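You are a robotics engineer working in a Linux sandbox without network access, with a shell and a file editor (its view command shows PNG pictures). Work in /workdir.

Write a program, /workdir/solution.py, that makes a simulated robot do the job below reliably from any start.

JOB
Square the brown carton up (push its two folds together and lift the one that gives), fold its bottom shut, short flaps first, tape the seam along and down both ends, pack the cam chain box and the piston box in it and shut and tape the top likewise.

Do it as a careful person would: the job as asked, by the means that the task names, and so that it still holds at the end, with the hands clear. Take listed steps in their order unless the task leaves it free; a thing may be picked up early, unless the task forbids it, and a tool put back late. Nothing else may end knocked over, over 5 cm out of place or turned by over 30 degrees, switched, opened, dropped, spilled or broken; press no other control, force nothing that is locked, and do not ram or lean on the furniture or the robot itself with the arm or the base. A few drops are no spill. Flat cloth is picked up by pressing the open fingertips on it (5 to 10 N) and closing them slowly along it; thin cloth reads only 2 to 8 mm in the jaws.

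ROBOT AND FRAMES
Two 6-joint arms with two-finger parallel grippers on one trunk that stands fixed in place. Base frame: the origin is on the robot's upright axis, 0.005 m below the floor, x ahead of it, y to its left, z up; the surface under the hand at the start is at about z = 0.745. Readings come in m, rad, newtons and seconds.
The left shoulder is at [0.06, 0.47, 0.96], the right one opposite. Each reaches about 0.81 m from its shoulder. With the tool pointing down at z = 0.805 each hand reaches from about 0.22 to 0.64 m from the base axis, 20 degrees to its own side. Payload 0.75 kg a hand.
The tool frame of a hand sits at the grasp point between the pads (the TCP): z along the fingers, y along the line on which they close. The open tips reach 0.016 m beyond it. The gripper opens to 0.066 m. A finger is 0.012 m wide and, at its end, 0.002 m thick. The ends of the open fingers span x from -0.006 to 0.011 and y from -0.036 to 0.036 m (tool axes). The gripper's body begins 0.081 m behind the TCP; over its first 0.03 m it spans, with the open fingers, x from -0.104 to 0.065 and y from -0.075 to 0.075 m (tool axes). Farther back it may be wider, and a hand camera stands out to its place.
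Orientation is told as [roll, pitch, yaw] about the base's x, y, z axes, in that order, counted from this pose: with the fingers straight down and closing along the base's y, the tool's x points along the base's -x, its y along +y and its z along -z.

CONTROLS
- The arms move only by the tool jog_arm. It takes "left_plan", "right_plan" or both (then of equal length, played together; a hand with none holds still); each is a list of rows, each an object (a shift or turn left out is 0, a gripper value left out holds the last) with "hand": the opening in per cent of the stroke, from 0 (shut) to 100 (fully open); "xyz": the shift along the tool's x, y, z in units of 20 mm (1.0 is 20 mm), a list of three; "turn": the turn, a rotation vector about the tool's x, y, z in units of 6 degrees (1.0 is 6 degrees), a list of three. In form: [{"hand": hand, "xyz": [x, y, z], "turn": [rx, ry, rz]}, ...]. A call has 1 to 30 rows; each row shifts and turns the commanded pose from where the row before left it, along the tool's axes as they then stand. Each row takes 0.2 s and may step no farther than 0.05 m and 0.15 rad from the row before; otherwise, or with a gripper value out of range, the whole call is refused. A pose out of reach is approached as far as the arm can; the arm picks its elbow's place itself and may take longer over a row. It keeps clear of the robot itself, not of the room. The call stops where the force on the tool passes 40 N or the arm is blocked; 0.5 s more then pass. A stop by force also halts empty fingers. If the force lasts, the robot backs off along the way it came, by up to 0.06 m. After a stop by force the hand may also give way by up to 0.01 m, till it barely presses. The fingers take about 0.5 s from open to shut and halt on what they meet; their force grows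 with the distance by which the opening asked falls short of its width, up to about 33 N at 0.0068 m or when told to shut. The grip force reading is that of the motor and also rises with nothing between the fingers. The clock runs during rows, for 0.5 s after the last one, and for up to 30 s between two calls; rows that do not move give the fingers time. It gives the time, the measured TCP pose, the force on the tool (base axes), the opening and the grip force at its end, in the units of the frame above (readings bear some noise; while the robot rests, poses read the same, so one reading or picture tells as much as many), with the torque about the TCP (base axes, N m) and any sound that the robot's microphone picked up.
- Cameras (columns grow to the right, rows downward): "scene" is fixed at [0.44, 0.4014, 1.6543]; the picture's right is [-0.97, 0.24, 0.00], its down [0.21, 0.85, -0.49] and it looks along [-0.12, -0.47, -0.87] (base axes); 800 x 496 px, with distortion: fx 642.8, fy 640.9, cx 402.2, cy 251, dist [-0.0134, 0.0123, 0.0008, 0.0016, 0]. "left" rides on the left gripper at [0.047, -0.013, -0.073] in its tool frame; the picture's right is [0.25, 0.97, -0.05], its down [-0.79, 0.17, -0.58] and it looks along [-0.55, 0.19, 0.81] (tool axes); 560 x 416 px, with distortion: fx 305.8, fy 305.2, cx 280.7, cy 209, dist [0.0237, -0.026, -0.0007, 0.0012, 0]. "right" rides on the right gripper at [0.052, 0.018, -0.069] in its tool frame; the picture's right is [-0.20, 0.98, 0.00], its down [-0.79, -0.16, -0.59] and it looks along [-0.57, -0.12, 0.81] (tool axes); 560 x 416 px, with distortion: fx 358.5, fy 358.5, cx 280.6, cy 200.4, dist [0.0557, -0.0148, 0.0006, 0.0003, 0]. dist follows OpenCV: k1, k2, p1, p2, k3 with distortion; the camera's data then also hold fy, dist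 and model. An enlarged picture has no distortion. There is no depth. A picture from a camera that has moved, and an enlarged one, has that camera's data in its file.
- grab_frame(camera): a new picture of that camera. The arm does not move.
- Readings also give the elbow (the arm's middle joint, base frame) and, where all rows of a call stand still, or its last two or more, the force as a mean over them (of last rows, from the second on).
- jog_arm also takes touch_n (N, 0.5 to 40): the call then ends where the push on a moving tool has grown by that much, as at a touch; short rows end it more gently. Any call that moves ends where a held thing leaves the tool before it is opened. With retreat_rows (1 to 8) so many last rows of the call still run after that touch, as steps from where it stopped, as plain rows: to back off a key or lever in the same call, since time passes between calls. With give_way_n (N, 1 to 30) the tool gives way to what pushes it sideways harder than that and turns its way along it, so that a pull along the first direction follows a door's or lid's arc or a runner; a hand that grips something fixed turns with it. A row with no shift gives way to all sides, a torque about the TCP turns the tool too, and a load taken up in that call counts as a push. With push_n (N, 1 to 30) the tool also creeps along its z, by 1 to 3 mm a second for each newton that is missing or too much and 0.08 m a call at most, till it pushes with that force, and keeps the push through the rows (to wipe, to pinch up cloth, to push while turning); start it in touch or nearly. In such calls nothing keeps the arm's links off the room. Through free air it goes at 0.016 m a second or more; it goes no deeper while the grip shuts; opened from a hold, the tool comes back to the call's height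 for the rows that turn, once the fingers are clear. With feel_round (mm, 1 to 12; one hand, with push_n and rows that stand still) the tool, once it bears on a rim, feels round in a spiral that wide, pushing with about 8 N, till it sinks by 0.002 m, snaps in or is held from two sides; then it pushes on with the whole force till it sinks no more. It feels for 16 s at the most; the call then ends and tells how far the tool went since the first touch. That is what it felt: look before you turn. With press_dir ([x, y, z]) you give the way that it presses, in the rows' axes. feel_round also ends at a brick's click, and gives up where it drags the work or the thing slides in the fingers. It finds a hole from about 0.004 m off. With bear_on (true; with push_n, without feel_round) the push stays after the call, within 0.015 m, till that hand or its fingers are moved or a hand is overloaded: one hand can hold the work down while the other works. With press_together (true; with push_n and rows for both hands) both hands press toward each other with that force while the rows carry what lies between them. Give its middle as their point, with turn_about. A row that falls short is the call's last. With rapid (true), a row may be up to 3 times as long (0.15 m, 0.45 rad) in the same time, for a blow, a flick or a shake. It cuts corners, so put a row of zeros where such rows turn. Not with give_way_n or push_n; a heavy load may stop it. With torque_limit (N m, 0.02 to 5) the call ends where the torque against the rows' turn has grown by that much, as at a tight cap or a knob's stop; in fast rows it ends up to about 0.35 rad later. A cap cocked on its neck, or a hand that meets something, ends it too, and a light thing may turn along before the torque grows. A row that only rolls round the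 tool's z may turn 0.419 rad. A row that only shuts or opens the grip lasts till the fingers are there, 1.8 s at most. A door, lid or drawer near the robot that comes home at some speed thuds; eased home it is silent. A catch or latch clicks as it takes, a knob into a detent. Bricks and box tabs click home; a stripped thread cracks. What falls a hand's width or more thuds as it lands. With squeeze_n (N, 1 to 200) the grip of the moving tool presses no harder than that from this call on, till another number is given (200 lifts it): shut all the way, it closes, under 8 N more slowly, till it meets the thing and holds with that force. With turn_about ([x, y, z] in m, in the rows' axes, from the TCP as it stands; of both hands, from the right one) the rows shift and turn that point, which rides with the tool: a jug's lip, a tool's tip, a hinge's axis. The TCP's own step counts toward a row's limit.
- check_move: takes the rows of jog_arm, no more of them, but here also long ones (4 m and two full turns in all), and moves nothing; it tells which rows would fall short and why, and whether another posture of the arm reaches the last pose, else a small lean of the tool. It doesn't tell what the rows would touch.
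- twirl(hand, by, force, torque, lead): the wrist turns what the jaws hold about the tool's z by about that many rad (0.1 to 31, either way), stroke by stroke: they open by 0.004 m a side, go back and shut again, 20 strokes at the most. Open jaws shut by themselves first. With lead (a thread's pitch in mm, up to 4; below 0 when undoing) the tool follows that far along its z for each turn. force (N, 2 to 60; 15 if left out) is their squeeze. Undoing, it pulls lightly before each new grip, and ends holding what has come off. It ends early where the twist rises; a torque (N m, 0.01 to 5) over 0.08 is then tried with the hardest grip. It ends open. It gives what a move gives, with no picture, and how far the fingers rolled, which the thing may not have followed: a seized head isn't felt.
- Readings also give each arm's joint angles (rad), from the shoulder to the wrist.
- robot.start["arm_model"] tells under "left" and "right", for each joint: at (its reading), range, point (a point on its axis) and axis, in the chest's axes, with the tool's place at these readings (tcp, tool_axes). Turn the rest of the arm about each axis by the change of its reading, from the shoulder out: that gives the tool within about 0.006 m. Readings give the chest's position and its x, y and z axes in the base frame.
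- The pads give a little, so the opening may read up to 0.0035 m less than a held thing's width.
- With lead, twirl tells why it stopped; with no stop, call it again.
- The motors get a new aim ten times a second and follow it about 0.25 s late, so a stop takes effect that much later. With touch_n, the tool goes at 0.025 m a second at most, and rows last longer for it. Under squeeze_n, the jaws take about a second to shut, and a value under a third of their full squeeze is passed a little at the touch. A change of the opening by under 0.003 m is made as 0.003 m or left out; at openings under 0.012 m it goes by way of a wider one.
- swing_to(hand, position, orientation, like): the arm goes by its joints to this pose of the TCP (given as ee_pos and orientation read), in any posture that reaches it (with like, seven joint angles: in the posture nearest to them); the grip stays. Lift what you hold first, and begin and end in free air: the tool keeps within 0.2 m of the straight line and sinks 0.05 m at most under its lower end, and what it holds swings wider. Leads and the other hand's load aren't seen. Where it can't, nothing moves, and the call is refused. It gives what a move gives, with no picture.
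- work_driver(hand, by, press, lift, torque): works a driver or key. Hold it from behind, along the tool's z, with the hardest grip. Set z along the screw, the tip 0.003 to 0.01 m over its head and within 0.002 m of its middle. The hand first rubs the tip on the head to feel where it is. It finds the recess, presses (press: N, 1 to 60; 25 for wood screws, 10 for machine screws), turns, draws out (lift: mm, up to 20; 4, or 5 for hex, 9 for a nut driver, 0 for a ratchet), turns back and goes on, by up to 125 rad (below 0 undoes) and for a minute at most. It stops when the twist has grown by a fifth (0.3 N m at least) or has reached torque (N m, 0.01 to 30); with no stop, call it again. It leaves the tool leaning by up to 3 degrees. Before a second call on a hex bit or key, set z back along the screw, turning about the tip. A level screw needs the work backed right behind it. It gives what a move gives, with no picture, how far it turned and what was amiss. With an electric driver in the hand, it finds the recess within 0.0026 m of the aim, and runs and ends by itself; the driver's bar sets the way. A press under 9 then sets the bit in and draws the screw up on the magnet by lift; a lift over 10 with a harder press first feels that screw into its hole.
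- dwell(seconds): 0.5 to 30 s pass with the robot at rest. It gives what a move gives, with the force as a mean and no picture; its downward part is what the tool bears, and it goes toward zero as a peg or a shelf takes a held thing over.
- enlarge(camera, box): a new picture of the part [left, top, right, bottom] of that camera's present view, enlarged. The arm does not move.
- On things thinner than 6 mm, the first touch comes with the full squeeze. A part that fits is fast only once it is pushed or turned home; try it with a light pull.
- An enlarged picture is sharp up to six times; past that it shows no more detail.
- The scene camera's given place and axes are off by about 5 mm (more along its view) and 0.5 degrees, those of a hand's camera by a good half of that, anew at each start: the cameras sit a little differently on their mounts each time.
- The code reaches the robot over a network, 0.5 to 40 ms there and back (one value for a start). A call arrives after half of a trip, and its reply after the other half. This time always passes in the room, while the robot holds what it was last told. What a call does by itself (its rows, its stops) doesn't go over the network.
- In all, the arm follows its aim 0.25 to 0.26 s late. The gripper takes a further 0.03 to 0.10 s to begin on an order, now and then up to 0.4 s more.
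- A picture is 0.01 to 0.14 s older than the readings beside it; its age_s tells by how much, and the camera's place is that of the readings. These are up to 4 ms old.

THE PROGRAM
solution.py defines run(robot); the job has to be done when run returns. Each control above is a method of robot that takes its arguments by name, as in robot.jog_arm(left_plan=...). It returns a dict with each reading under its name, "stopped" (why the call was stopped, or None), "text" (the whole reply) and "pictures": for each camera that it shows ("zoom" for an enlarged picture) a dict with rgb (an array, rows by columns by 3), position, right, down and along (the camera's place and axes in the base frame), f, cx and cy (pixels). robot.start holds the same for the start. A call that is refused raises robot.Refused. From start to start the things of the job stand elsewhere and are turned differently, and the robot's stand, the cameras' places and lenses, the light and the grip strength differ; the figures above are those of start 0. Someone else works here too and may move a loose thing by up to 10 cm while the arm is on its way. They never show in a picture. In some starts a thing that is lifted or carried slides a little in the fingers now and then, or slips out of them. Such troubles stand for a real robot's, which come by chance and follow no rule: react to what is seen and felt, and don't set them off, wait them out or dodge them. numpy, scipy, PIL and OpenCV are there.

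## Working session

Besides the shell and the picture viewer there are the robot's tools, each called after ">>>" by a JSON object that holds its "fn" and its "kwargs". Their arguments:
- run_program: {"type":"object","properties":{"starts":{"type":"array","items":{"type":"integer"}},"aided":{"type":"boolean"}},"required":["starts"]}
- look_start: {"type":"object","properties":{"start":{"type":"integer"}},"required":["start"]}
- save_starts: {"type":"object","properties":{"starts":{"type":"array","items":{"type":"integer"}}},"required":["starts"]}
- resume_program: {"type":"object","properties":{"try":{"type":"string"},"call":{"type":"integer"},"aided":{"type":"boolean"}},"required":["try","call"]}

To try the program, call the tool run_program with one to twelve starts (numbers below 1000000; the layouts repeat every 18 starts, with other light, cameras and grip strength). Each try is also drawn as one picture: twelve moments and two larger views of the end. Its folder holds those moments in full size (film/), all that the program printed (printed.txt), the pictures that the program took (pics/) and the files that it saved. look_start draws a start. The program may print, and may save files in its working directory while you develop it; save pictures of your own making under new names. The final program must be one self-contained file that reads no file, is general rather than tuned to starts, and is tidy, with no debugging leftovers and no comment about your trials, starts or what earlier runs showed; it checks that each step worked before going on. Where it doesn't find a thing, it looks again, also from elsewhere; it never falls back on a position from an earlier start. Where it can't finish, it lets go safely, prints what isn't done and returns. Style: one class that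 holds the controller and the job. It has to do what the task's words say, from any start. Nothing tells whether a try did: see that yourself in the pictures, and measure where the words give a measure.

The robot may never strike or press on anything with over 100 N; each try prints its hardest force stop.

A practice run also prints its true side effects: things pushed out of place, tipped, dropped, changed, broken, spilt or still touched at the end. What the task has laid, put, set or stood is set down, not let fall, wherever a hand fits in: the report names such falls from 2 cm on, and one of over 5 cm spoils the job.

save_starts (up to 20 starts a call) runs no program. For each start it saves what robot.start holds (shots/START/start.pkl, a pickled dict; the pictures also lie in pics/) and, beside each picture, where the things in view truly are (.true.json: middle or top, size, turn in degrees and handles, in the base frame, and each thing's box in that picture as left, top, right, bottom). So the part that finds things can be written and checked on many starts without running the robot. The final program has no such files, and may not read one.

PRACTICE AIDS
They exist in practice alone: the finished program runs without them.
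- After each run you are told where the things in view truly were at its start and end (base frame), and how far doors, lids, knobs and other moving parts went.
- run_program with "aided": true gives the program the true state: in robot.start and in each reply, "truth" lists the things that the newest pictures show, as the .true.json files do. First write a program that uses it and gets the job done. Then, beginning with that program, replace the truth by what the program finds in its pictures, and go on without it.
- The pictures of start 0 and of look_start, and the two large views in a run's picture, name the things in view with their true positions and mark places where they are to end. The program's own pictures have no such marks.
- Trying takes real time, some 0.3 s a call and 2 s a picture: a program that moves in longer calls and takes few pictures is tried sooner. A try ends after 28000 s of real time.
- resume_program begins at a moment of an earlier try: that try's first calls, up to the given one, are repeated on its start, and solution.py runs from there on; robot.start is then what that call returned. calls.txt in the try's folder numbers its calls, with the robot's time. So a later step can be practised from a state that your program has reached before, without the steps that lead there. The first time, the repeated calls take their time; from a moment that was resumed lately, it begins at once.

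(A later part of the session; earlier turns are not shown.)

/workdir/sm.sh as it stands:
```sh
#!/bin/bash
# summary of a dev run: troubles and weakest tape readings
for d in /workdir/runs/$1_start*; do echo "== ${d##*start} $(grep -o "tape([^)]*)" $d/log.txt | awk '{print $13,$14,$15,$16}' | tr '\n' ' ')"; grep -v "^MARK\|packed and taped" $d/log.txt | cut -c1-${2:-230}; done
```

>>> {"fn": "run_program", "kwargs": {"starts": [103,111,112,113,115,118,119,121,125,127,132,133], "aided": true}}

```text
start 103: the program ran to its end; ended at 1494 s after 782 calls; force stops 0; side effects: none; picture: runs/100_start103/film.png
truly, at the start (base frame, m): brown carton middle [0.37, -0.101, 0.746], turned -62.0 degrees; cam chain box middle [0.327, 0.134, 0.757], turned -176.0 degrees; brown carton inside top [0.331, -0.121, 0.832], turned -62.0 degrees; piston box middle [0.442, 0.165, 0.769], turned 172.0 degrees; brown carton back wall middle [0.45, -0.251, 0.755], turned to 178.0 degrees (shut 90.0, open 0.0); brown carton front bottom flap middle [0.287, -0.145, 0.746], turned to 0.0 degrees (shut 90.0, open 0.0); brown carton back bottom flap middle [0.367, -0.295, 0.755], turned to 0.0 degrees (shut 90.0, open 0.0); brown carton left wall middle [0.353, -0.07, 0.753], turned to 2.0 degrees (shut 90.0, open 0.0); brown carton left bottom flap middle [0.274, -0.112, 0.753], turned to 0.0 degrees (shut 90.0, open 0.0); brown carton front top flap middle [0.453, -0.057, 0.746], turned to 0.0 degrees (shut 90.0, open 0.0); brown carton back top flap middle [0.533, -0.207, 0.755], turned to 0.0 degrees (shut 90.0, open 0.0); brown carton left top flap middle [0.433, -0.027, 0.753], turned to 0.0 degrees (shut 90.0, open 0.0); red tape gun middle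 [0.531, -0.483, 0.773], turned 21.0 degrees
truly, at the end (base frame, m): brown carton middle [0.459, -0.02, 0.796], turned -50.0 degrees; red tape gun middle [0.532, -0.48, 0.773], turned 22.0 degrees
truly, parts that move: brown carton back wall turns from 90 (shut) to 0 (open) degrees: 178 at the start, 48.6 to 178 on the way, 92.1 at the end; brown carton front bottom flap turns from 90 (shut) to 0 (open) degrees: 0 at the start, 0 to 90.3 on the way, 90 at the end; brown carton back bottom flap turns from 90 (shut) to 0 (open) degrees: 0 at the start, 0 to 90.3 on the way, 90 at the end; brown carton left wall turns from 90 (shut) to 0 (open) degrees: 2 at the start, 2 to 131.4 on the way, 87.9 at the end; brown carton left bottom flap turns from 90 (shut) to 0 (open) degrees: 0 at the start, 0 to 149.9 on the way, 89.7 at the end; brown carton front top flap turns from 90 (shut) to 0 (open) degrees: 0 at the start, 0 to 90.3 on the way, 90.3 at the end; brown carton back top flap turns from 90 (shut) to 0 (open) degrees: 0 at the start, -2.5 to 90.3 on the way, 90.2 at the end; brown carton left top flap turns from 90 (shut) to 0 (open) degrees: 0 at the start, 0 to 154.5 on the way, 94.4 at the end

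start 111: the program ran to its end; ended at 1456 s after 728 calls; force stops 0; side effects: none; picture: runs/100_start111/film.png
truly, at the start (base frame, m): brown carton middle [0.43, -0.106, 0.733], turned -80.0 degrees; cam chain box middle [0.368, 0.182, 0.745], turned -74.0 degrees; brown carton inside top [0.386, -0.114, 0.82], turned -80.0 degrees; piston box middle [0.574, 0.228, 0.756], turned -116.0 degrees; brown carton left bottom flap middle [0.335, -0.087, 0.74], turned to 0.0 degrees (shut 90.0, open 0.0); brown carton front bottom flap middle [0.338, -0.123, 0.733], turned to 0.0 degrees (shut 90.0, open 0.0); brown carton left wall middle [0.424, -0.071, 0.74], turned to 2.0 degrees (shut 90.0, open 0.0); brown carton back bottom flap middle [0.368, -0.29, 0.743], turned to 0.0 degrees (shut 90.0, open 0.0); brown carton back wall middle [0.46, -0.273, 0.743], turned to 178.0 degrees (shut 90.0, open 0.0); brown carton left top flap middle [0.512, -0.056, 0.74], turned to 0.0 degrees (shut 90.0, open 0.0); brown carton front top flap middle [0.522, -0.089, 0.733], turned to 0.0 degrees (shut 90.0, open 0.0); brown carton back top flap middle [0.552, -0.257, 0.743], turned to 0.0 degrees (shut 90.0, open 0.0)
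truly, at the end (base frame, m): brown carton middle [0.461, -0.016, 0.784], turned -49.0 degrees; red tape gun middle [0.445, -0.513, 0.761], turned 15.0 degrees
truly, parts that move: brown carton left bottom flap turns from 90 (shut) to 0 (open) degrees: 0 at the start, 0 to 148.4 on the way, 89.7 at the end; brown carton front bottom flap turns from 90 (shut) to 0 (open) degrees: 0 at the start, 0 to 90.3 on the way, 90 at the end; brown carton left wall turns from 90 (shut) to 0 (open) degrees: 2 at the start, 2 to 129.8 on the way, 88.2 at the end; brown carton back bottom flap turns from 90 (shut) to 0 (open) degrees: 0 at the start, 0 to 90.3 on the way, 90 at the end; brown carton back wall turns from 90 (shut) to 0 (open) degrees: 178 at the start, 50.2 to 178 on the way, 91.8 at the end; brown carton left top flap turns from 90 (shut) to 0 (open) degrees: 0 at the start, 0 to 149.3 on the way, 91.1 at the end; brown carton front top flap turns from 90 (shut) to 0 (open) degrees: 0 at the start, -0.6 to 90.3 on the way, 90.3 at the end; brown carton back top flap turns from 90 (shut) to 0 (open) degrees: 0 at the start, -1.7 to 90.3 on the way, 90.2 at the end

start 112: the program ran to its end; ended at 1609 s after 834 calls; force stops 0; side effects: none; picture: runs/100_start112/film.png
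truly, at the start (base frame, m): brown carton middle [0.372, -0.147, 0.743], turned -98.0 degrees; cam chain box middle [0.385, 0.217, 0.755], turned 124.0 degrees; piston box middle [0.521, 0.166, 0.767], turned 78.0 degrees; brown carton left bottom flap middle [0.288, -0.1, 0.75], turned to 0.0 degrees (shut 90.0, open 0.0); brown carton left wall middle [0.377, -0.112, 0.75], turned to 2.0 degrees (shut 90.0, open 0.0); brown carton back wall middle [0.348, -0.315, 0.753], turned to 178.0 degrees (shut 90.0, open 0.0); brown carton front bottom flap middle [0.279, -0.134, 0.743], turned to 0.0 degrees (shut 90.0, open 0.0); brown carton left top flap middle [0.466, -0.125, 0.75], turned to 0.0 degrees (shut 90.0, open 0.0); brown carton back bottom flap middle [0.255, -0.302, 0.753], turned to 0.0 degrees (shut 90.0, open 0.0); brown carton back top flap middle [0.441, -0.328, 0.753], turned to 0.0 degrees (shut 90.0, open 0.0); brown carton front top flap middle [0.465, -0.16, 0.743], turned to 0.0 degrees (shut 90.0, open 0.0)
truly, at the end (base frame, m): brown carton middle [0.452, -0.015, 0.794], turned -50.0 degrees; red tape gun middle [0.448, -0.559, 0.771], turned 0.0 degrees; blue work t-shirt middle [0.531, -0.805, 0.787], its own corners (two of the hem, then the upper outer ends) [[0.473, -0.895, 0.743], [0.496, -0.867, 0.743], [0.554, -0.908, 0.772], [0.54, -0.904, 0.745]], the middle of its top edge [0.562, -0.752, 0.82], 12% lying open
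truly, parts that move: brown carton left bottom flap turns from 90 (shut) to 0 (open) degrees: 0 at the start, 0 to 150.4 on the way, 89.7 at the end; brown carton left wall turns from 90 (shut) to 0 (open) degrees: 2 at the start, 2 to 132.3 on the way, 87.9 at the end; brown carton back wall turns from 90 (shut) to 0 (open) degrees: 178 at the start, 47.7 to 178 on the way, 92.1 at the end; brown carton front bottom flap turns from 90 (shut) to 0 (open) degrees: 0 at the start, 0 to 90.3 on the way, 90 at the end; brown carton left top flap turns from 90 (shut) to 0 (open) degrees: 0 at the start, 0 to 154 on the way, 94 at the end; brown carton back bottom flap turns from 90 (shut) to 0 (open) degrees: 0 at the start, 0 to 90.3 on the way, 90 at the end; brown carton back top flap turns from 90 (shut) to 0 (open) degrees: 0 at the start, -2.8 to 90.3 on the way, 90.2 at the end; brown carton front top flap turns from 90 (shut) to 0 (open) degrees: 0 at the start, -0.4 to 90.4 on the way, 90.4 at the end

start 113: the program ran to its end; ended at 1473 s after 744 calls; force stops 0; side effects: none; picture: runs/100_start113/film.png
truly, at the start (base frame, m): brown carton middle [0.422, -0.101, 0.742], turned -87.0 degrees; cam chain box middle [0.325, 0.145, 0.753], turned 5.0 degrees; brown carton inside top [0.377, -0.103, 0.828], turned -87.0 degrees; piston box middle [0.479, 0.146, 0.764], turned -108.0 degrees; brown carton back bottom flap middle [0.337, -0.276, 0.751], turned to 0.0 degrees (shut 90.0, open 0.0); brown carton back wall middle [0.431, -0.271, 0.751], turned to 178.0 degrees (shut 90.0, open 0.0); brown carton right bottom flap middle [0.343, -0.311, 0.745], turned to -0.0 degrees (shut 90.0, open 0.0); brown carton right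 wall middle [0.433, -0.306, 0.745], turned to 2.0 degrees (shut 90.0, open 0.0); brown carton front bottom flap middle [0.328, -0.106, 0.742], turned to 0.0 degrees (shut 90.0, open 0.0); brown carton left bottom flap middle [0.33, -0.071, 0.749], turned to 0.0 degrees (shut 90.0, open 0.0); brown carton left wall middle [0.42, -0.066, 0.749], turned to 2.0 degrees (shut 90.0, open 0.0); brown carton back top flap middle [0.525, -0.265, 0.751], turned to 0.0 degrees (shut 90.0, open 0.0); brown carton right top flap middle [0.523, -0.301, 0.745], turned to -0.0 degrees (shut 90.0, open 0.0); brown carton front top flap middle [0.515, -0.096, 0.742], turned to 0.0 degrees (shut 90.0, open 0.0); brown carton left top flap middle [0.509, -0.061, 0.749], turned to 0.0 degrees (shut 90.0, open 0.0); red tape gun middle [0.495, -0.521, 0.769], turned -9.0 degrees
truly, at the end (base frame, m): brown carton middle [0.463, -0.01, 0.792], turned -48.0 degrees; red tape gun middle [0.497, -0.518, 0.769], turned -9.0 degrees
truly, parts that move: brown carton back bottom flap turns from 90 (shut) to 0 (open) degrees: 0 at the start, 0 to 90.3 on the way, 90 at the end; brown carton back wall turns from 90 (shut) to 0 (open) degrees: 178 at the start, 47.7 to 178 on the way, 92.2 at the end; brown carton right bottom flap turns from 90 (shut) to 0 (open) degrees: -0 at the start, -0 to 147.8 on the way, 89.7 at the end; brown carton right wall turns from 90 (shut) to 0 (open) degrees: 2 at the start, 2 to 132.3 on the way, 87.8 at the end; brown carton front bottom flap turns from 90 (shut) to 0 (open) degrees: 0 at the start, 0 to 90.3 on the way, 90 at the end; brown carton left bottom flap turns from 90 (shut) to 0 (open) degrees: 0 at the start, 0 to 150.9 on the way, 89.7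 at the end; brown carton left wall turns from 90 (shut) to 0 (open) degrees: 2 at the start, 2 to 132.3 on the way, 87.8 at the end; brown carton back top flap turns from 90 (shut) to 0 (open) degrees: 0 at the start, -1.8 to 90.3 on the way, 90.2 at the end

start 115: the program ran to its end; ended at 1570 s after 793 calls; force stops 0; side effects: none; picture: runs/100_start115/film.png
truly, at the start (base frame, m): cam chain box middle [0.371, -0.027, 0.758], turned 129.0 degrees; brown carton inside top [0.369, -0.224, 0.833], turned -112.0 degrees; piston box middle [0.475, -0.024, 0.769], turned -16.0 degrees; brown carton back wall middle [0.348, -0.399, 0.756], turned to 178.0 degrees (shut 90.0, open 0.0); brown carton back bottom flap middle [0.26, -0.364, 0.756], turned to 0.0 degrees (shut 90.0, open 0.0); brown carton right wall middle [0.335, -0.432, 0.749], turned to 2.0 degrees (shut 90.0, open 0.0); brown carton right bottom flap middle [0.251, -0.398, 0.749], turned to -0.0 degrees (shut 90.0, open 0.0); brown carton back top flap middle [0.435, -0.433, 0.756], turned to 0.0 degrees (shut 90.0, open 0.0); brown carton right top flap middle [0.418, -0.464, 0.749], turned to -0.0 degrees (shut 90.0, open 0.0); brown carton front bottom flap middle [0.323, -0.206, 0.746], turned to 0.0 degrees (shut 90.0, open 0.0); brown carton left wall middle [0.423, -0.208, 0.753], turned to 2.0 degrees (shut 90.0, open 0.0); brown carton left bottom flap middle [0.339, -0.175, 0.753], turned to 0.0 degrees (shut 90.0, open 0.0); brown carton front top flap middle [0.497, -0.275, 0.746], turned to 0.0 degrees (shut 90.0, open 0.0); brown carton left top flap middle [0.507, -0.241, 0.753], turned to 0.0 degrees (shut 90.0, open 0.0)
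truly, at the end (base frame, m): brown carton middle [0.463, -0.014, 0.797], turned -49.0 degrees; red tape gun middle [0.317, -0.704, 0.773], turned -14.0 degrees
truly, parts that move: brown carton back wall turns from 90 (shut) to 0 (open) degrees: 178 at the start, 46.9 to 178 on the way, 92.1 at the end; brown carton back bottom flap turns from 90 (shut) to 0 (open) degrees: 0 at the start, 0 to 90.3 on the way, 90 at the end; brown carton right wall turns from 90 (shut) to 0 (open) degrees: 2 at the start, 2 to 133.1 on the way, 87.9 at the end; brown carton right bottom flap turns from 90 (shut) to 0 (open) degrees: -0 at the start, -0 to 147.9 on the way, 89.7 at the end; brown carton back top flap turns from 90 (shut) to 0 (open) degrees: 0 at the start, -3.2 to 90.3 on the way, 90.2 at the end; brown carton right top flap turns from 90 (shut) to 0 (open) degrees: -0 at the start, -0 to 147.4 on the way, 90.3 at the end; brown carton front bottom flap turns from 90 (shut) to 0 (open) degrees: 0 at the start, 0 to 90.3 on the way, 90 at the end; brown carton left wall turns from 90 (shut) to 0 (open) degrees: 2 at the start, 2 to 133.1 on the way, 87.9 at the end

start 118: the program ran to its end; ended at 1506 s after 769 calls; force stops 1, the hardest at 40 N; side effects: none; picture: runs/100_start118/film.png
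truly, at the start (base frame, m): brown carton middle [0.312, -0.116, 0.738], turned -95.0 degrees; cam chain box middle [0.375, 0.271, 0.75], turned 168.0 degrees; brown carton inside top [0.267, -0.112, 0.825], turned -95.0 degrees; piston box middle [0.533, 0.183, 0.761], turned -110.0 degrees; brown carton back top flap middle [0.391, -0.293, 0.748], turned to 0.0 degrees (shut 90.0, open 0.0); brown carton front top flap middle [0.405, -0.124, 0.738], turned to 0.0 degrees (shut 90.0, open 0.0); brown carton back wall middle [0.297, -0.285, 0.748], turned to 178.0 degrees (shut 90.0, open 0.0); brown carton left top flap middle [0.404, -0.089, 0.745], turned to 0.0 degrees (shut 90.0, open 0.0); brown carton left wall middle [0.315, -0.081, 0.745], turned to 2.0 degrees (shut 90.0, open 0.0); brown carton back bottom flap middle [0.204, -0.277, 0.748], turned to 0.0 degrees (shut 90.0, open 0.0); brown carton front bottom flap middle [0.218, -0.108, 0.738], turned to 0.0 degrees (shut 90.0, open 0.0); brown carton left bottom flap middle [0.225, -0.073, 0.745], turned to 0.0 degrees (shut 90.0, open 0.0); carton leaflet middle [0.66, -0.109, 0.869], turned -98.0 degrees; red tape gun middle [0.374, -0.474, 0.765], turned -24.0 degrees
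truly, at the end (base frame, m): brown carton middle [0.411, -0.036, 0.789], turned -54.0 degrees; blue work t-shirt middle [0.418, -0.725, 0.783], its own corners (two of the hem, then the upper outer ends) [[0.355, -0.811, 0.738], [0.379, -0.785, 0.738], [0.435, -0.828, 0.767], [0.421, -0.825, 0.741]], the middle of its top edge [0.451, -0.674, 0.816], 12% lying open; red tape gun middle [0.373, -0.47, 0.765], turned -25.0 degrees
truly, parts that move: brown carton back top flap turns from 90 (shut) to 0 (open) degrees: 0 at the start, -2.8 to 90.3 on the way, 90.2 at the end; brown carton front top flap turns from 90 (shut) to 0 (open) degrees: 0 at the start, -0.1 to 90.4 on the way, 90.3 at the end; brown carton back wall turns from 90 (shut) to 0 (open) degrees: 178 at the start, 48.2 to 178 on the way, 92.2 at the end; brown carton left top flap turns from 90 (shut) to 0 (open) degrees: 0 at the start, 0 to 152.7 on the way, 93.2 at the end; brown carton left wall turns from 90 (shut) to 0 (open) degrees: 2 at the start, 2 to 131.8 on the way, 87.8 at the end; brown carton back bottom flap turns from 90 (shut) to 0 (open) degrees: 0 at the start, 0 to 90.3 on the way, 90 at the end; brown carton front bottom flap turns from 90 (shut) to 0 (open) degrees: 0 at the start, 0 to 90.3 on the way, 90 at the end; brown carton left bottom flap turns from 90 (shut) to 0 (open) degrees: 0 at the start, 0 to 151.5 on the way, 89.7 at the end

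start 119: the program ran to its end; ended at 1446 s after 724 calls; force stops 0; side effects: none; picture: runs/100_start119/film.png
truly, at the start (base frame, m): cam chain box middle [0.256, 0.292, 0.749], turned -129.0 degrees; brown carton inside top [0.337, -0.023, 0.824], turned -85.0 degrees; piston box middle [0.37, 0.272, 0.761], turned 125.0 degrees; brown carton front bottom flap middle [0.288, -0.027, 0.737], turned to 0.0 degrees (shut 90.0, open 0.0); brown carton back bottom flap middle [0.304, -0.196, 0.747], turned to 0.0 degrees (shut 90.0, open 0.0); brown carton left bottom flap middle [0.289, 0.008, 0.744], turned to 0.0 degrees (shut 90.0, open 0.0); brown carton back wall middle [0.398, -0.187, 0.747], turned to 178.0 degrees (shut 90.0, open 0.0); brown carton left wall middle [0.378, 0.017, 0.744], turned to 2.0 degrees (shut 90.0, open 0.0); brown carton front top flap middle [0.475, -0.009, 0.737], turned to 0.0 degrees (shut 90.0, open 0.0); brown carton left top flap middle [0.468, 0.025, 0.744], turned to 0.0 degrees (shut 90.0, open 0.0); brown carton back top flap middle [0.491, -0.178, 0.747], turned to 0.0 degrees (shut 90.0, open 0.0); yellow towel middle [0.459, 0.583, 0.766], its own corners [[0.422, 0.566, 0.74], [0.383, 0.485, 0.759], [0.429, 0.525, 0.768], [0.51, 0.718, 0.762]], 25% lying open; blue towel tub middle [0.433, 0.574, 0.765], turned -75.0 degrees
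truly, at the end (base frame, m): brown carton middle [0.461, -0.019, 0.788], turned -49.0 degrees; yellow towel middle [0.459, 0.583, 0.766], its own corners [[0.422, 0.566, 0.74], [0.383, 0.485, 0.759], [0.429, 0.525, 0.768], [0.51, 0.718, 0.762]], 25% lying open; blue towel tub middle [0.433, 0.574, 0.765], turned -75.0 degrees
truly, parts that move: brown carton front bottom flap turns from 90 (shut) to 0 (open) degrees: 0 at the start, 0 to 90.4 on the way, 90 at the end; brown carton back bottom flap turns from 90 (shut) to 0 (open) degrees: 0 at the start, 0 to 90.3 on the way, 90 at the end; brown carton left bottom flap turns from 90 (shut) to 0 (open) degrees: 0 at the start, 0 to 151 on the way, 89.7 at the end; brown carton back wall turns from 90 (shut) to 0 (open) degrees: 178 at the start, 46.6 to 178 on the way, 91.8 at the end; brown carton left wall turns from 90 (shut) to 0 (open) degrees: 2 at the start, 2 to 133.4 on the way, 88.2 at the end; brown carton front top flap turns from 90 (shut) to 0 (open) degrees: 0 at the start, 0 to 90.4 on the way, 90.4 at the end; brown carton left top flap turns from 90 (shut) to 0 (open) degrees: 0 at the start, 0 to 152.7 on the way, 93.2 at the end; brown carton back top flap turns from 90 (shut) to 0 (open) degrees: 0 at the start, -2.9 to 90.3 on the way, 90.2 at the end

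start 121: the program ran to its end; ended at 1505 s after 766 calls; force stops 0; side effects: none; picture: runs/100_start121/film.png
truly, at the start (base frame, m): brown carton middle [0.37, -0.101, 0.746], turned -62.0 degrees; cam chain box middle [0.327, 0.134, 0.757], turned -176.0 degrees; brown carton inside top [0.331, -0.121, 0.832], turned -62.0 degrees; piston box middle [0.442, 0.165, 0.769], turned 172.0 degrees; brown carton left bottom flap middle [0.274, -0.112, 0.753], turned to 0.0 degrees (shut 90.0, open 0.0); brown carton front bottom flap middle [0.287, -0.145, 0.746], turned to 0.0 degrees (shut 90.0, open 0.0); brown carton left wall middle [0.353, -0.07, 0.753], turned to 2.0 degrees (shut 90.0, open 0.0); brown carton left top flap middle [0.433, -0.027, 0.753], turned to 0.0 degrees (shut 90.0, open 0.0); brown carton back bottom flap middle [0.367, -0.295, 0.755], turned to 0.0 degrees (shut 90.0, open 0.0); brown carton front top flap middle [0.453, -0.057, 0.746], turned to 0.0 degrees (shut 90.0, open 0.0); brown carton back wall middle [0.45, -0.251, 0.755], turned to 178.0 degrees (shut 90.0, open 0.0); brown carton back top flap middle [0.533, -0.207, 0.755], turned to 0.0 degrees (shut 90.0, open 0.0)
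truly, at the end (base frame, m): brown carton middle [0.461, -0.017, 0.796], turned -50.0 degrees; red tape gun middle [0.533, -0.477, 0.773], turned 21.0 degrees
truly, parts that move: brown carton left bottom flap turns from 90 (shut) to 0 (open) degrees: 0 at the start, 0 to 147.2 on the way, 89.7 at the end; brown carton front bottom flap turns from 90 (shut) to 0 (open) degrees: 0 at the start, 0 to 90.3 on the way, 90 at the end; brown carton left wall turns from 90 (shut) to 0 (open) degrees: 2 at the start, 2 to 131.8 on the way, 88 at the end; brown carton left top flap turns from 90 (shut) to 0 (open) degrees: 0 at the start, 0 to 150.6 on the way, 91.9 at the end; brown carton back bottom flap turns from 90 (shut) to 0 (open) degrees: 0 at the start, 0 to 90.3 on the way, 90 at the end; brown carton front top flap turns from 90 (shut) to 0 (open) degrees: 0 at the start, 0 to 90.3 on the way, 90.3 at the end; brown carton back wall turns from 90 (shut) to 0 (open) degrees: 178 at the start, 48.2 to 178 on the way, 92 at the end; brown carton back top flap turns from 90 (shut) to 0 (open) degrees: 0 at the start, -1.7 to 90.3 on the way, 90.2 at the end

start 125: the program ran to its end; ended at 1589 s after 809 calls; force stops 1, the hardest at 40 N; side effects: none; picture: runs/100_start125/film.png
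truly, at the start (base frame, m): brown carton middle [0.446, -0.138, 0.732], turned -94.0 degrees; cam chain box middle [0.485, 0.074, 0.743], turned -92.0 degrees; brown carton inside top [0.402, -0.134, 0.818], turned -94.0 degrees; piston box middle [0.594, 0.092, 0.755], turned 120.0 degrees; brown carton back wall middle [0.433, -0.307, 0.742], turned to 178.0 degrees (shut 90.0, open 0.0); brown carton back bottom flap middle [0.34, -0.3, 0.742], turned to 0.0 degrees (shut 90.0, open 0.0); brown carton back top flap middle [0.527, -0.314, 0.742], turned to 0.0 degrees (shut 90.0, open 0.0); brown carton front bottom flap middle [0.353, -0.13, 0.732], turned to 0.0 degrees (shut 90.0, open 0.0); brown carton left wall middle [0.449, -0.103, 0.739], turned to 2.0 degrees (shut 90.0, open 0.0); brown carton front top flap middle [0.54, -0.145, 0.732], turned to 0.0 degrees (shut 90.0, open 0.0); brown carton left bottom flap middle [0.359, -0.096, 0.739], turned to 0.0 degrees (shut 90.0, open 0.0); brown carton left top flap middle [0.539, -0.11, 0.739], turned to 0.0 degrees (shut 90.0, open 0.0); red tape gun middle [0.399, -0.57, 0.759], turned 6.0 degrees
truly, at the end (base frame, m): brown carton middle [0.46, -0.011, 0.782], turned -49.0 degrees; red tape gun middle [0.4, -0.569, 0.759], turned 6.0 degrees
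truly, parts that move: brown carton back wall turns from 90 (shut) to 0 (open) degrees: 178 at the start, 48.3 to 178 on the way, 92.1 at the end; brown carton back bottom flap turns from 90 (shut) to 0 (open) degrees: 0 at the start, 0 to 90.3 on the way, 90 at the end; brown carton back top flap turns from 90 (shut) to 0 (open) degrees: 0 at the start, -2.1 to 90.3 on the way, 90.2 at the end; brown carton front bottom flap turns from 90 (shut) to 0 (open) degrees: 0 at the start, 0 to 90.3 on the way, 90 at the end; brown carton left wall turns from 90 (shut) to 0 (open) degrees: 2 at the start, 2 to 131.7 on the way, 87.9 at the end; brown carton front top flap turns from 90 (shut) to 0 (open) degrees: 0 at the start, -0.5 to 90.3 on the way, 90.3 at the end; brown carton left bottom flap turns from 90 (shut) to 0 (open) degrees: 0 at the start, 0 to 150.6 on the way, 89.7 at the end; brown carton left top flap turns from 90 (shut) to 0 (open) degrees: 0 at the start, 0 to 151.8 on the way, 92.6 at the end

start 127: the program ran to its end; ended at 1684 s after 861 calls; force stops 0; side effects: none; picture: runs/100_start127/film.png
truly, at the start (base frame, m): brown carton middle [0.497, -0.258, 0.749], turned -125.0 degrees; cam chain box middle [0.376, 0.102, 0.76], turned 91.0 degrees; brown carton inside top [0.461, -0.232, 0.835], turned -125.0 degrees; piston box middle [0.536, 0.017, 0.772], turned 150.0 degrees; brown carton back wall middle [0.398, -0.397, 0.758], turned to 178.0 degrees (shut 90.0, open 0.0); brown carton back top flap middle [0.475, -0.451, 0.758], turned to 0.0 degrees (shut 90.0, open 0.0); brown carton back bottom flap middle [0.322, -0.342, 0.758], turned to 0.0 degrees (shut 90.0, open 0.0); brown carton right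 bottom flap middle [0.305, -0.373, 0.752], turned to -0.0 degrees (shut 90.0, open 0.0); brown carton front top flap middle [0.573, -0.313, 0.749], turned to 0.0 degrees (shut 90.0, open 0.0); brown carton left wall middle [0.517, -0.23, 0.755], turned to 2.0 degrees (shut 90.0, open 0.0); brown carton left top flap middle [0.591, -0.282, 0.755], turned to 0.0 degrees (shut 90.0, open 0.0); brown carton front bottom flap middle [0.42, -0.204, 0.749], turned to 0.0 degrees (shut 90.0, open 0.0); brown carton left bottom flap middle [0.444, -0.177, 0.755], turned to 0.0 degrees (shut 90.0, open 0.0); red tape gun middle [0.447, -0.693, 0.776], turned 27.0 degrees; carton leaflet middle [0.78, -0.328, 0.879], turned -108.0 degrees
truly, at the end (base frame, m): brown carton middle [0.462, -0.012, 0.799], turned -49.0 degrees; red tape gun middle [0.449, -0.692, 0.776], turned 26.0 degrees
truly, parts that move: brown carton back wall turns from 90 (shut) to 0 (open) degrees: 178 at the start, 47.5 to 178 on the way, 92.1 at the end; brown carton back top flap turns from 90 (shut) to 0 (open) degrees: 0 at the start, -2.1 to 90.3 on the way, 90.2 at the end; brown carton back bottom flap turns from 90 (shut) to 0 (open) degrees: 0 at the start, 0 to 90.3 on the way, 90 at the end; brown carton right bottom flap turns from 90 (shut) to 0 (open) degrees: -0 at the start, -0 to 147.9 on the way, 89.7 at the end; brown carton front top flap turns from 90 (shut) to 0 (open) degrees: 0 at the start, 0 to 90.3 on the way, 90.3 at the end; brown carton left wall turns from 90 (shut) to 0 (open) degrees: 2 at the start, 2 to 132.5 on the way, 87.9 at the end; brown carton left top flap turns from 90 (shut) to 0 (open) degrees: 0 at the start, 0 to 153 on the way, 93.4 at the end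; brown carton front bottom flap turns from 90 (shut) to 0 (open) degrees: 0 at the start, 0 to 90.3 on the way, 90 at the end

start 132: the program ran to its end; ended at 1530 s after 810 calls; force stops 0; side effects: none; picture: runs/100_start132/film.png
truly, at the start (base frame, m): brown carton middle [0.392, -0.082, 0.745], turned -64.0 degrees; cam chain box middle [0.279, 0.212, 0.757], turned -91.0 degrees; brown carton inside top [0.352, -0.101, 0.831], turned -64.0 degrees; piston box middle [0.379, 0.214, 0.769], turned 114.0 degrees; brown carton left bottom flap middle [0.295, -0.09, 0.752], turned to 0.0 degrees (shut 90.0, open 0.0); brown carton left wall middle [0.376, -0.05, 0.752], turned to 2.0 degrees (shut 90.0, open 0.0); brown carton front bottom flap middle [0.307, -0.123, 0.745], turned to 0.0 degrees (shut 90.0, open 0.0); brown carton left top flap middle [0.457, -0.011, 0.752], turned to 0.0 degrees (shut 90.0, open 0.0); brown carton front top flap middle [0.476, -0.04, 0.745], turned to 0.0 degrees (shut 90.0, open 0.0); brown carton back bottom flap middle [0.382, -0.276, 0.754], turned to 0.0 degrees (shut 90.0, open 0.0); brown carton back wall middle [0.467, -0.234, 0.754], turned to 178.0 degrees (shut 90.0, open 0.0); brown carton back top flap middle [0.551, -0.193, 0.754], turned to 0.0 degrees (shut 90.0, open 0.0); yellow towel middle [0.537, 0.454, 0.775], its own corners [[0.5, 0.445, 0.748], [0.448, 0.373, 0.766], [0.556, 0.338, 0.802], [0.598, 0.571, 0.762]], 26% lying open; blue towel tub middle [0.514, 0.451, 0.771], turned -85.0 degrees; carton leaflet middle [0.751, -0.053, 0.876], turned -77.0 degrees
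truly, at the end (base frame, m): brown carton middle [0.464, -0.012, 0.795], turned -49.0 degrees; red tape gun middle [0.466, -0.507, 0.772], turned 8.0 degrees; yellow towel middle [0.537, 0.454, 0.775], its own corners [[0.5, 0.445, 0.748], [0.448, 0.373, 0.766], [0.556, 0.338, 0.802], [0.598, 0.571, 0.762]], 26% lying open; blue towel tub middle [0.514, 0.451, 0.771], turned -85.0 degrees
truly, parts that move: brown carton left bottom flap turns from 90 (shut) to 0 (open) degrees: 0 at the start, 0 to 148.5 on the way, 89.7 at the end; brown carton left wall turns from 90 (shut) to 0 (open) degrees: 2 at the start, 2 to 131.4 on the way, 87.9 at the end; brown carton front bottom flap turns from 90 (shut) to 0 (open) degrees: 0 at the start, 0 to 90.3 on the way, 90 at the end; brown carton left top flap turns from 90 (shut) to 0 (open) degrees: 0 at the start, 0 to 152.8 on the way, 93.3 at the end; brown carton front top flap turns from 90 (shut) to 0 (open) degrees: 0 at the start, 0 to 90.3 on the way, 90.3 at the end; brown carton back bottom flap turns from 90 (shut) to 0 (open) degrees: 0 at the start, 0 to 90.3 on the way, 90 at the end; brown carton back wall turns from 90 (shut) to 0 (open) degrees: 178 at the start, 48.6 to 178 on the way, 92.1 at the end; brown carton back top flap turns from 90 (shut) to 0 (open) degrees: 0 at the start, -1.9 to 90.3 on the way, 90.2 at the end

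start 133: the program ran to its end; ended at 1540 s after 771 calls; force stops 0; side effects: none; picture: runs/100_start133/film.png
truly, at the start (base frame, m): brown carton middle [0.41, -0.241, 0.746], turned -112.0 degrees; cam chain box middle [0.371, -0.027, 0.758], turned 129.0 degrees; piston box middle [0.475, -0.024, 0.769], turned -16.0 degrees; brown carton back wall middle [0.348, -0.399, 0.756], turned to 178.0 degrees (shut 90.0, open 0.0); brown carton back top flap middle [0.435, -0.433, 0.756], turned to 0.0 degrees (shut 90.0, open 0.0); brown carton left bottom flap middle [0.339, -0.175, 0.753], turned to 0.0 degrees (shut 90.0, open 0.0); brown carton back bottom flap middle [0.26, -0.364, 0.756], turned to 0.0 degrees (shut 90.0, open 0.0); brown carton front bottom flap middle [0.323, -0.206, 0.746], turned to 0.0 degrees (shut 90.0, open 0.0); brown carton left wall middle [0.423, -0.208, 0.753], turned to 2.0 degrees (shut 90.0, open 0.0); brown carton front top flap middle [0.497, -0.275, 0.746], turned to 0.0 degrees (shut 90.0, open 0.0); brown carton left top flap middle [0.507, -0.241, 0.753], turned to 0.0 degrees (shut 90.0, open 0.0); carton leaflet middle [0.714, -0.404, 0.877], turned -118.0 degrees; red tape gun middle [0.315, -0.707, 0.773], turned -15.0 degrees; blue towel tub middle [0.695, 0.201, 0.774], turned -105.0 degrees
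truly, at the end (base frame, m): brown carton middle [0.462, -0.014, 0.797], turned -49.0 degrees; red tape gun middle [0.322, -0.706, 0.773], turned -13.0 degrees
truly, parts that move: brown carton back wall turns from 90 (shut) to 0 (open) degrees: 178 at the start, 48.7 to 178 on the way, 92.2 at the end; brown carton back top flap turns from 90 (shut) to 0 (open) degrees: 0 at the start, -2.8 to 90.3 on the way, 90.2 at the end; brown carton left bottom flap turns from 90 (shut) to 0 (open) degrees: 0 at the start, 0 to 146.6 on the way, 89.7 at the end; brown carton back bottom flap turns from 90 (shut) to 0 (open) degrees: 0 at the start, 0 to 90.2 on the way, 90 at the end; brown carton front bottom flap turns from 90 (shut) to 0 (open) degrees: 0 at the start, 0 to 90.3 on the way, 90 at the end; brown carton left wall turns from 90 (shut) to 0 (open) degrees: 2 at the start, 2 to 131.3 on the way, 87.8 at the end; brown carton front top flap turns from 90 (shut) to 0 (open) degrees: 0 at the start, 0 to 90.2 on the way, 90.2 at the end; brown carton left top flap turns from 90 (shut) to 0 (open) degrees: 0 at the start, 0 to 149.3 on the way, 91.2 at the end
```

```bash
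cd /workdir; ./sm.sh 100 260 | head -150
```

```text
== 103 53 53 37 37) 54 53 39 40) 
== 111 65 65 44 48) 56 55 50 46) 
== 112 73 74 27 24) 71 72 40 39) 
FAIL ['park_box:1301', 'pick_box:1244', 'confirm:1112']  pis48 pis96 pis96 pis37 pis42 pis45 pis96(0 1 0 -0) pis87    l(1 -1 0)(5 -2 4)N r(0 0 -0)(1 1 1)N  
Trouble: the piston box is no longer where it was.
FAIL ['pack:1348', 'lay_in:1334', 'pick_box:1252', 'play:645']  pis63 pis94 pis95 pis34 pis40 pis36 pis95(1 1 0 -0) pis91    l(0 0 -0)(-3 1 -4)N r(0 0 0)(2 0 1)N  
Trouble: a move was stopped (stopped in row 5 (left hand): the held thing left the tool; the commanded pose is now the measured one).
== 113 75 71 57 55) 69 68 59 56) 
== 115 71 66 32 32) 69 64 43 45) 
FAIL ['park_box:1301', 'pick_box:1244', 'confirm:1112']  cam54 cam61 cam90 cam90(-2 0 0 1) cam83    l(-1 1 2)(-10 16 5)N r(0 0 0)(2 -2 2)N  
Trouble: the cam chain box is no longer where it was.
== 118 73 74 35 35) 63 70 49 45) 
FAIL ['square_up:1452', 'open_folds:1423', 'play:645']  car96    l(0 1 -0)(5 0 -4)N r(0 -1 -0)(0 -1 -2)N w5 
Trouble: a move was stopped (stopped in row 3 (left hand): the force on the tool passed its limit at 40 N (the readings are from after the stop); the commanded pose is now the measured one).
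== 119 76 74 57 52) 71 73 53 50) 
== 121 60 59 40 38) 60 58 44 40) 
== 125 73 77 39 39) 68 77 46 45) 
FAIL ['drag_flat:1393', 'play:645']  car92    l(0 0 -0)(-3 7 -1)N r(0 0 -0)(-1 -2 -2)N  
Trouble: a move was stopped (stopped in row 19 (right hand): the force on the tool passed its limit at 40 N (the readings are from after the stop); the commanded pose is now the measured one).
== 127 87 84 53 51) 86 89 50 45) 
FAIL ['pack:1348', 'lay_in:1334', 'pick_box:1252', 'play:645']  cam60 cam62 cam93 cam93(-2 1 0 -0) cam92    l(0 1 0)(0 2 -3)N r(0 0 -0)(-2 0 -3)N  
Trouble: a move was stopped (stopped in row 5 (left hand): the held thing left the tool; the commanded pose is now the measured one).
FAIL ['pack:1348', 'lay_in:1334', 'pick_box:1244', 'confirm:1112']  car86(-1 -1 2 -0)(92 1 0 0 1) cam64 cam66 cam93 cam93(-3 0 0 -0) cam84    l(1 0 1)(-12 4 5)N r(0 1 0)(-13 -4 -6)N  
Trouble: the cam chain box is no longer where it was.
== 132 74 73 57 58) 73 72 62 61) 
== 133 70 71 36 29) 65 61 34 35) 
```

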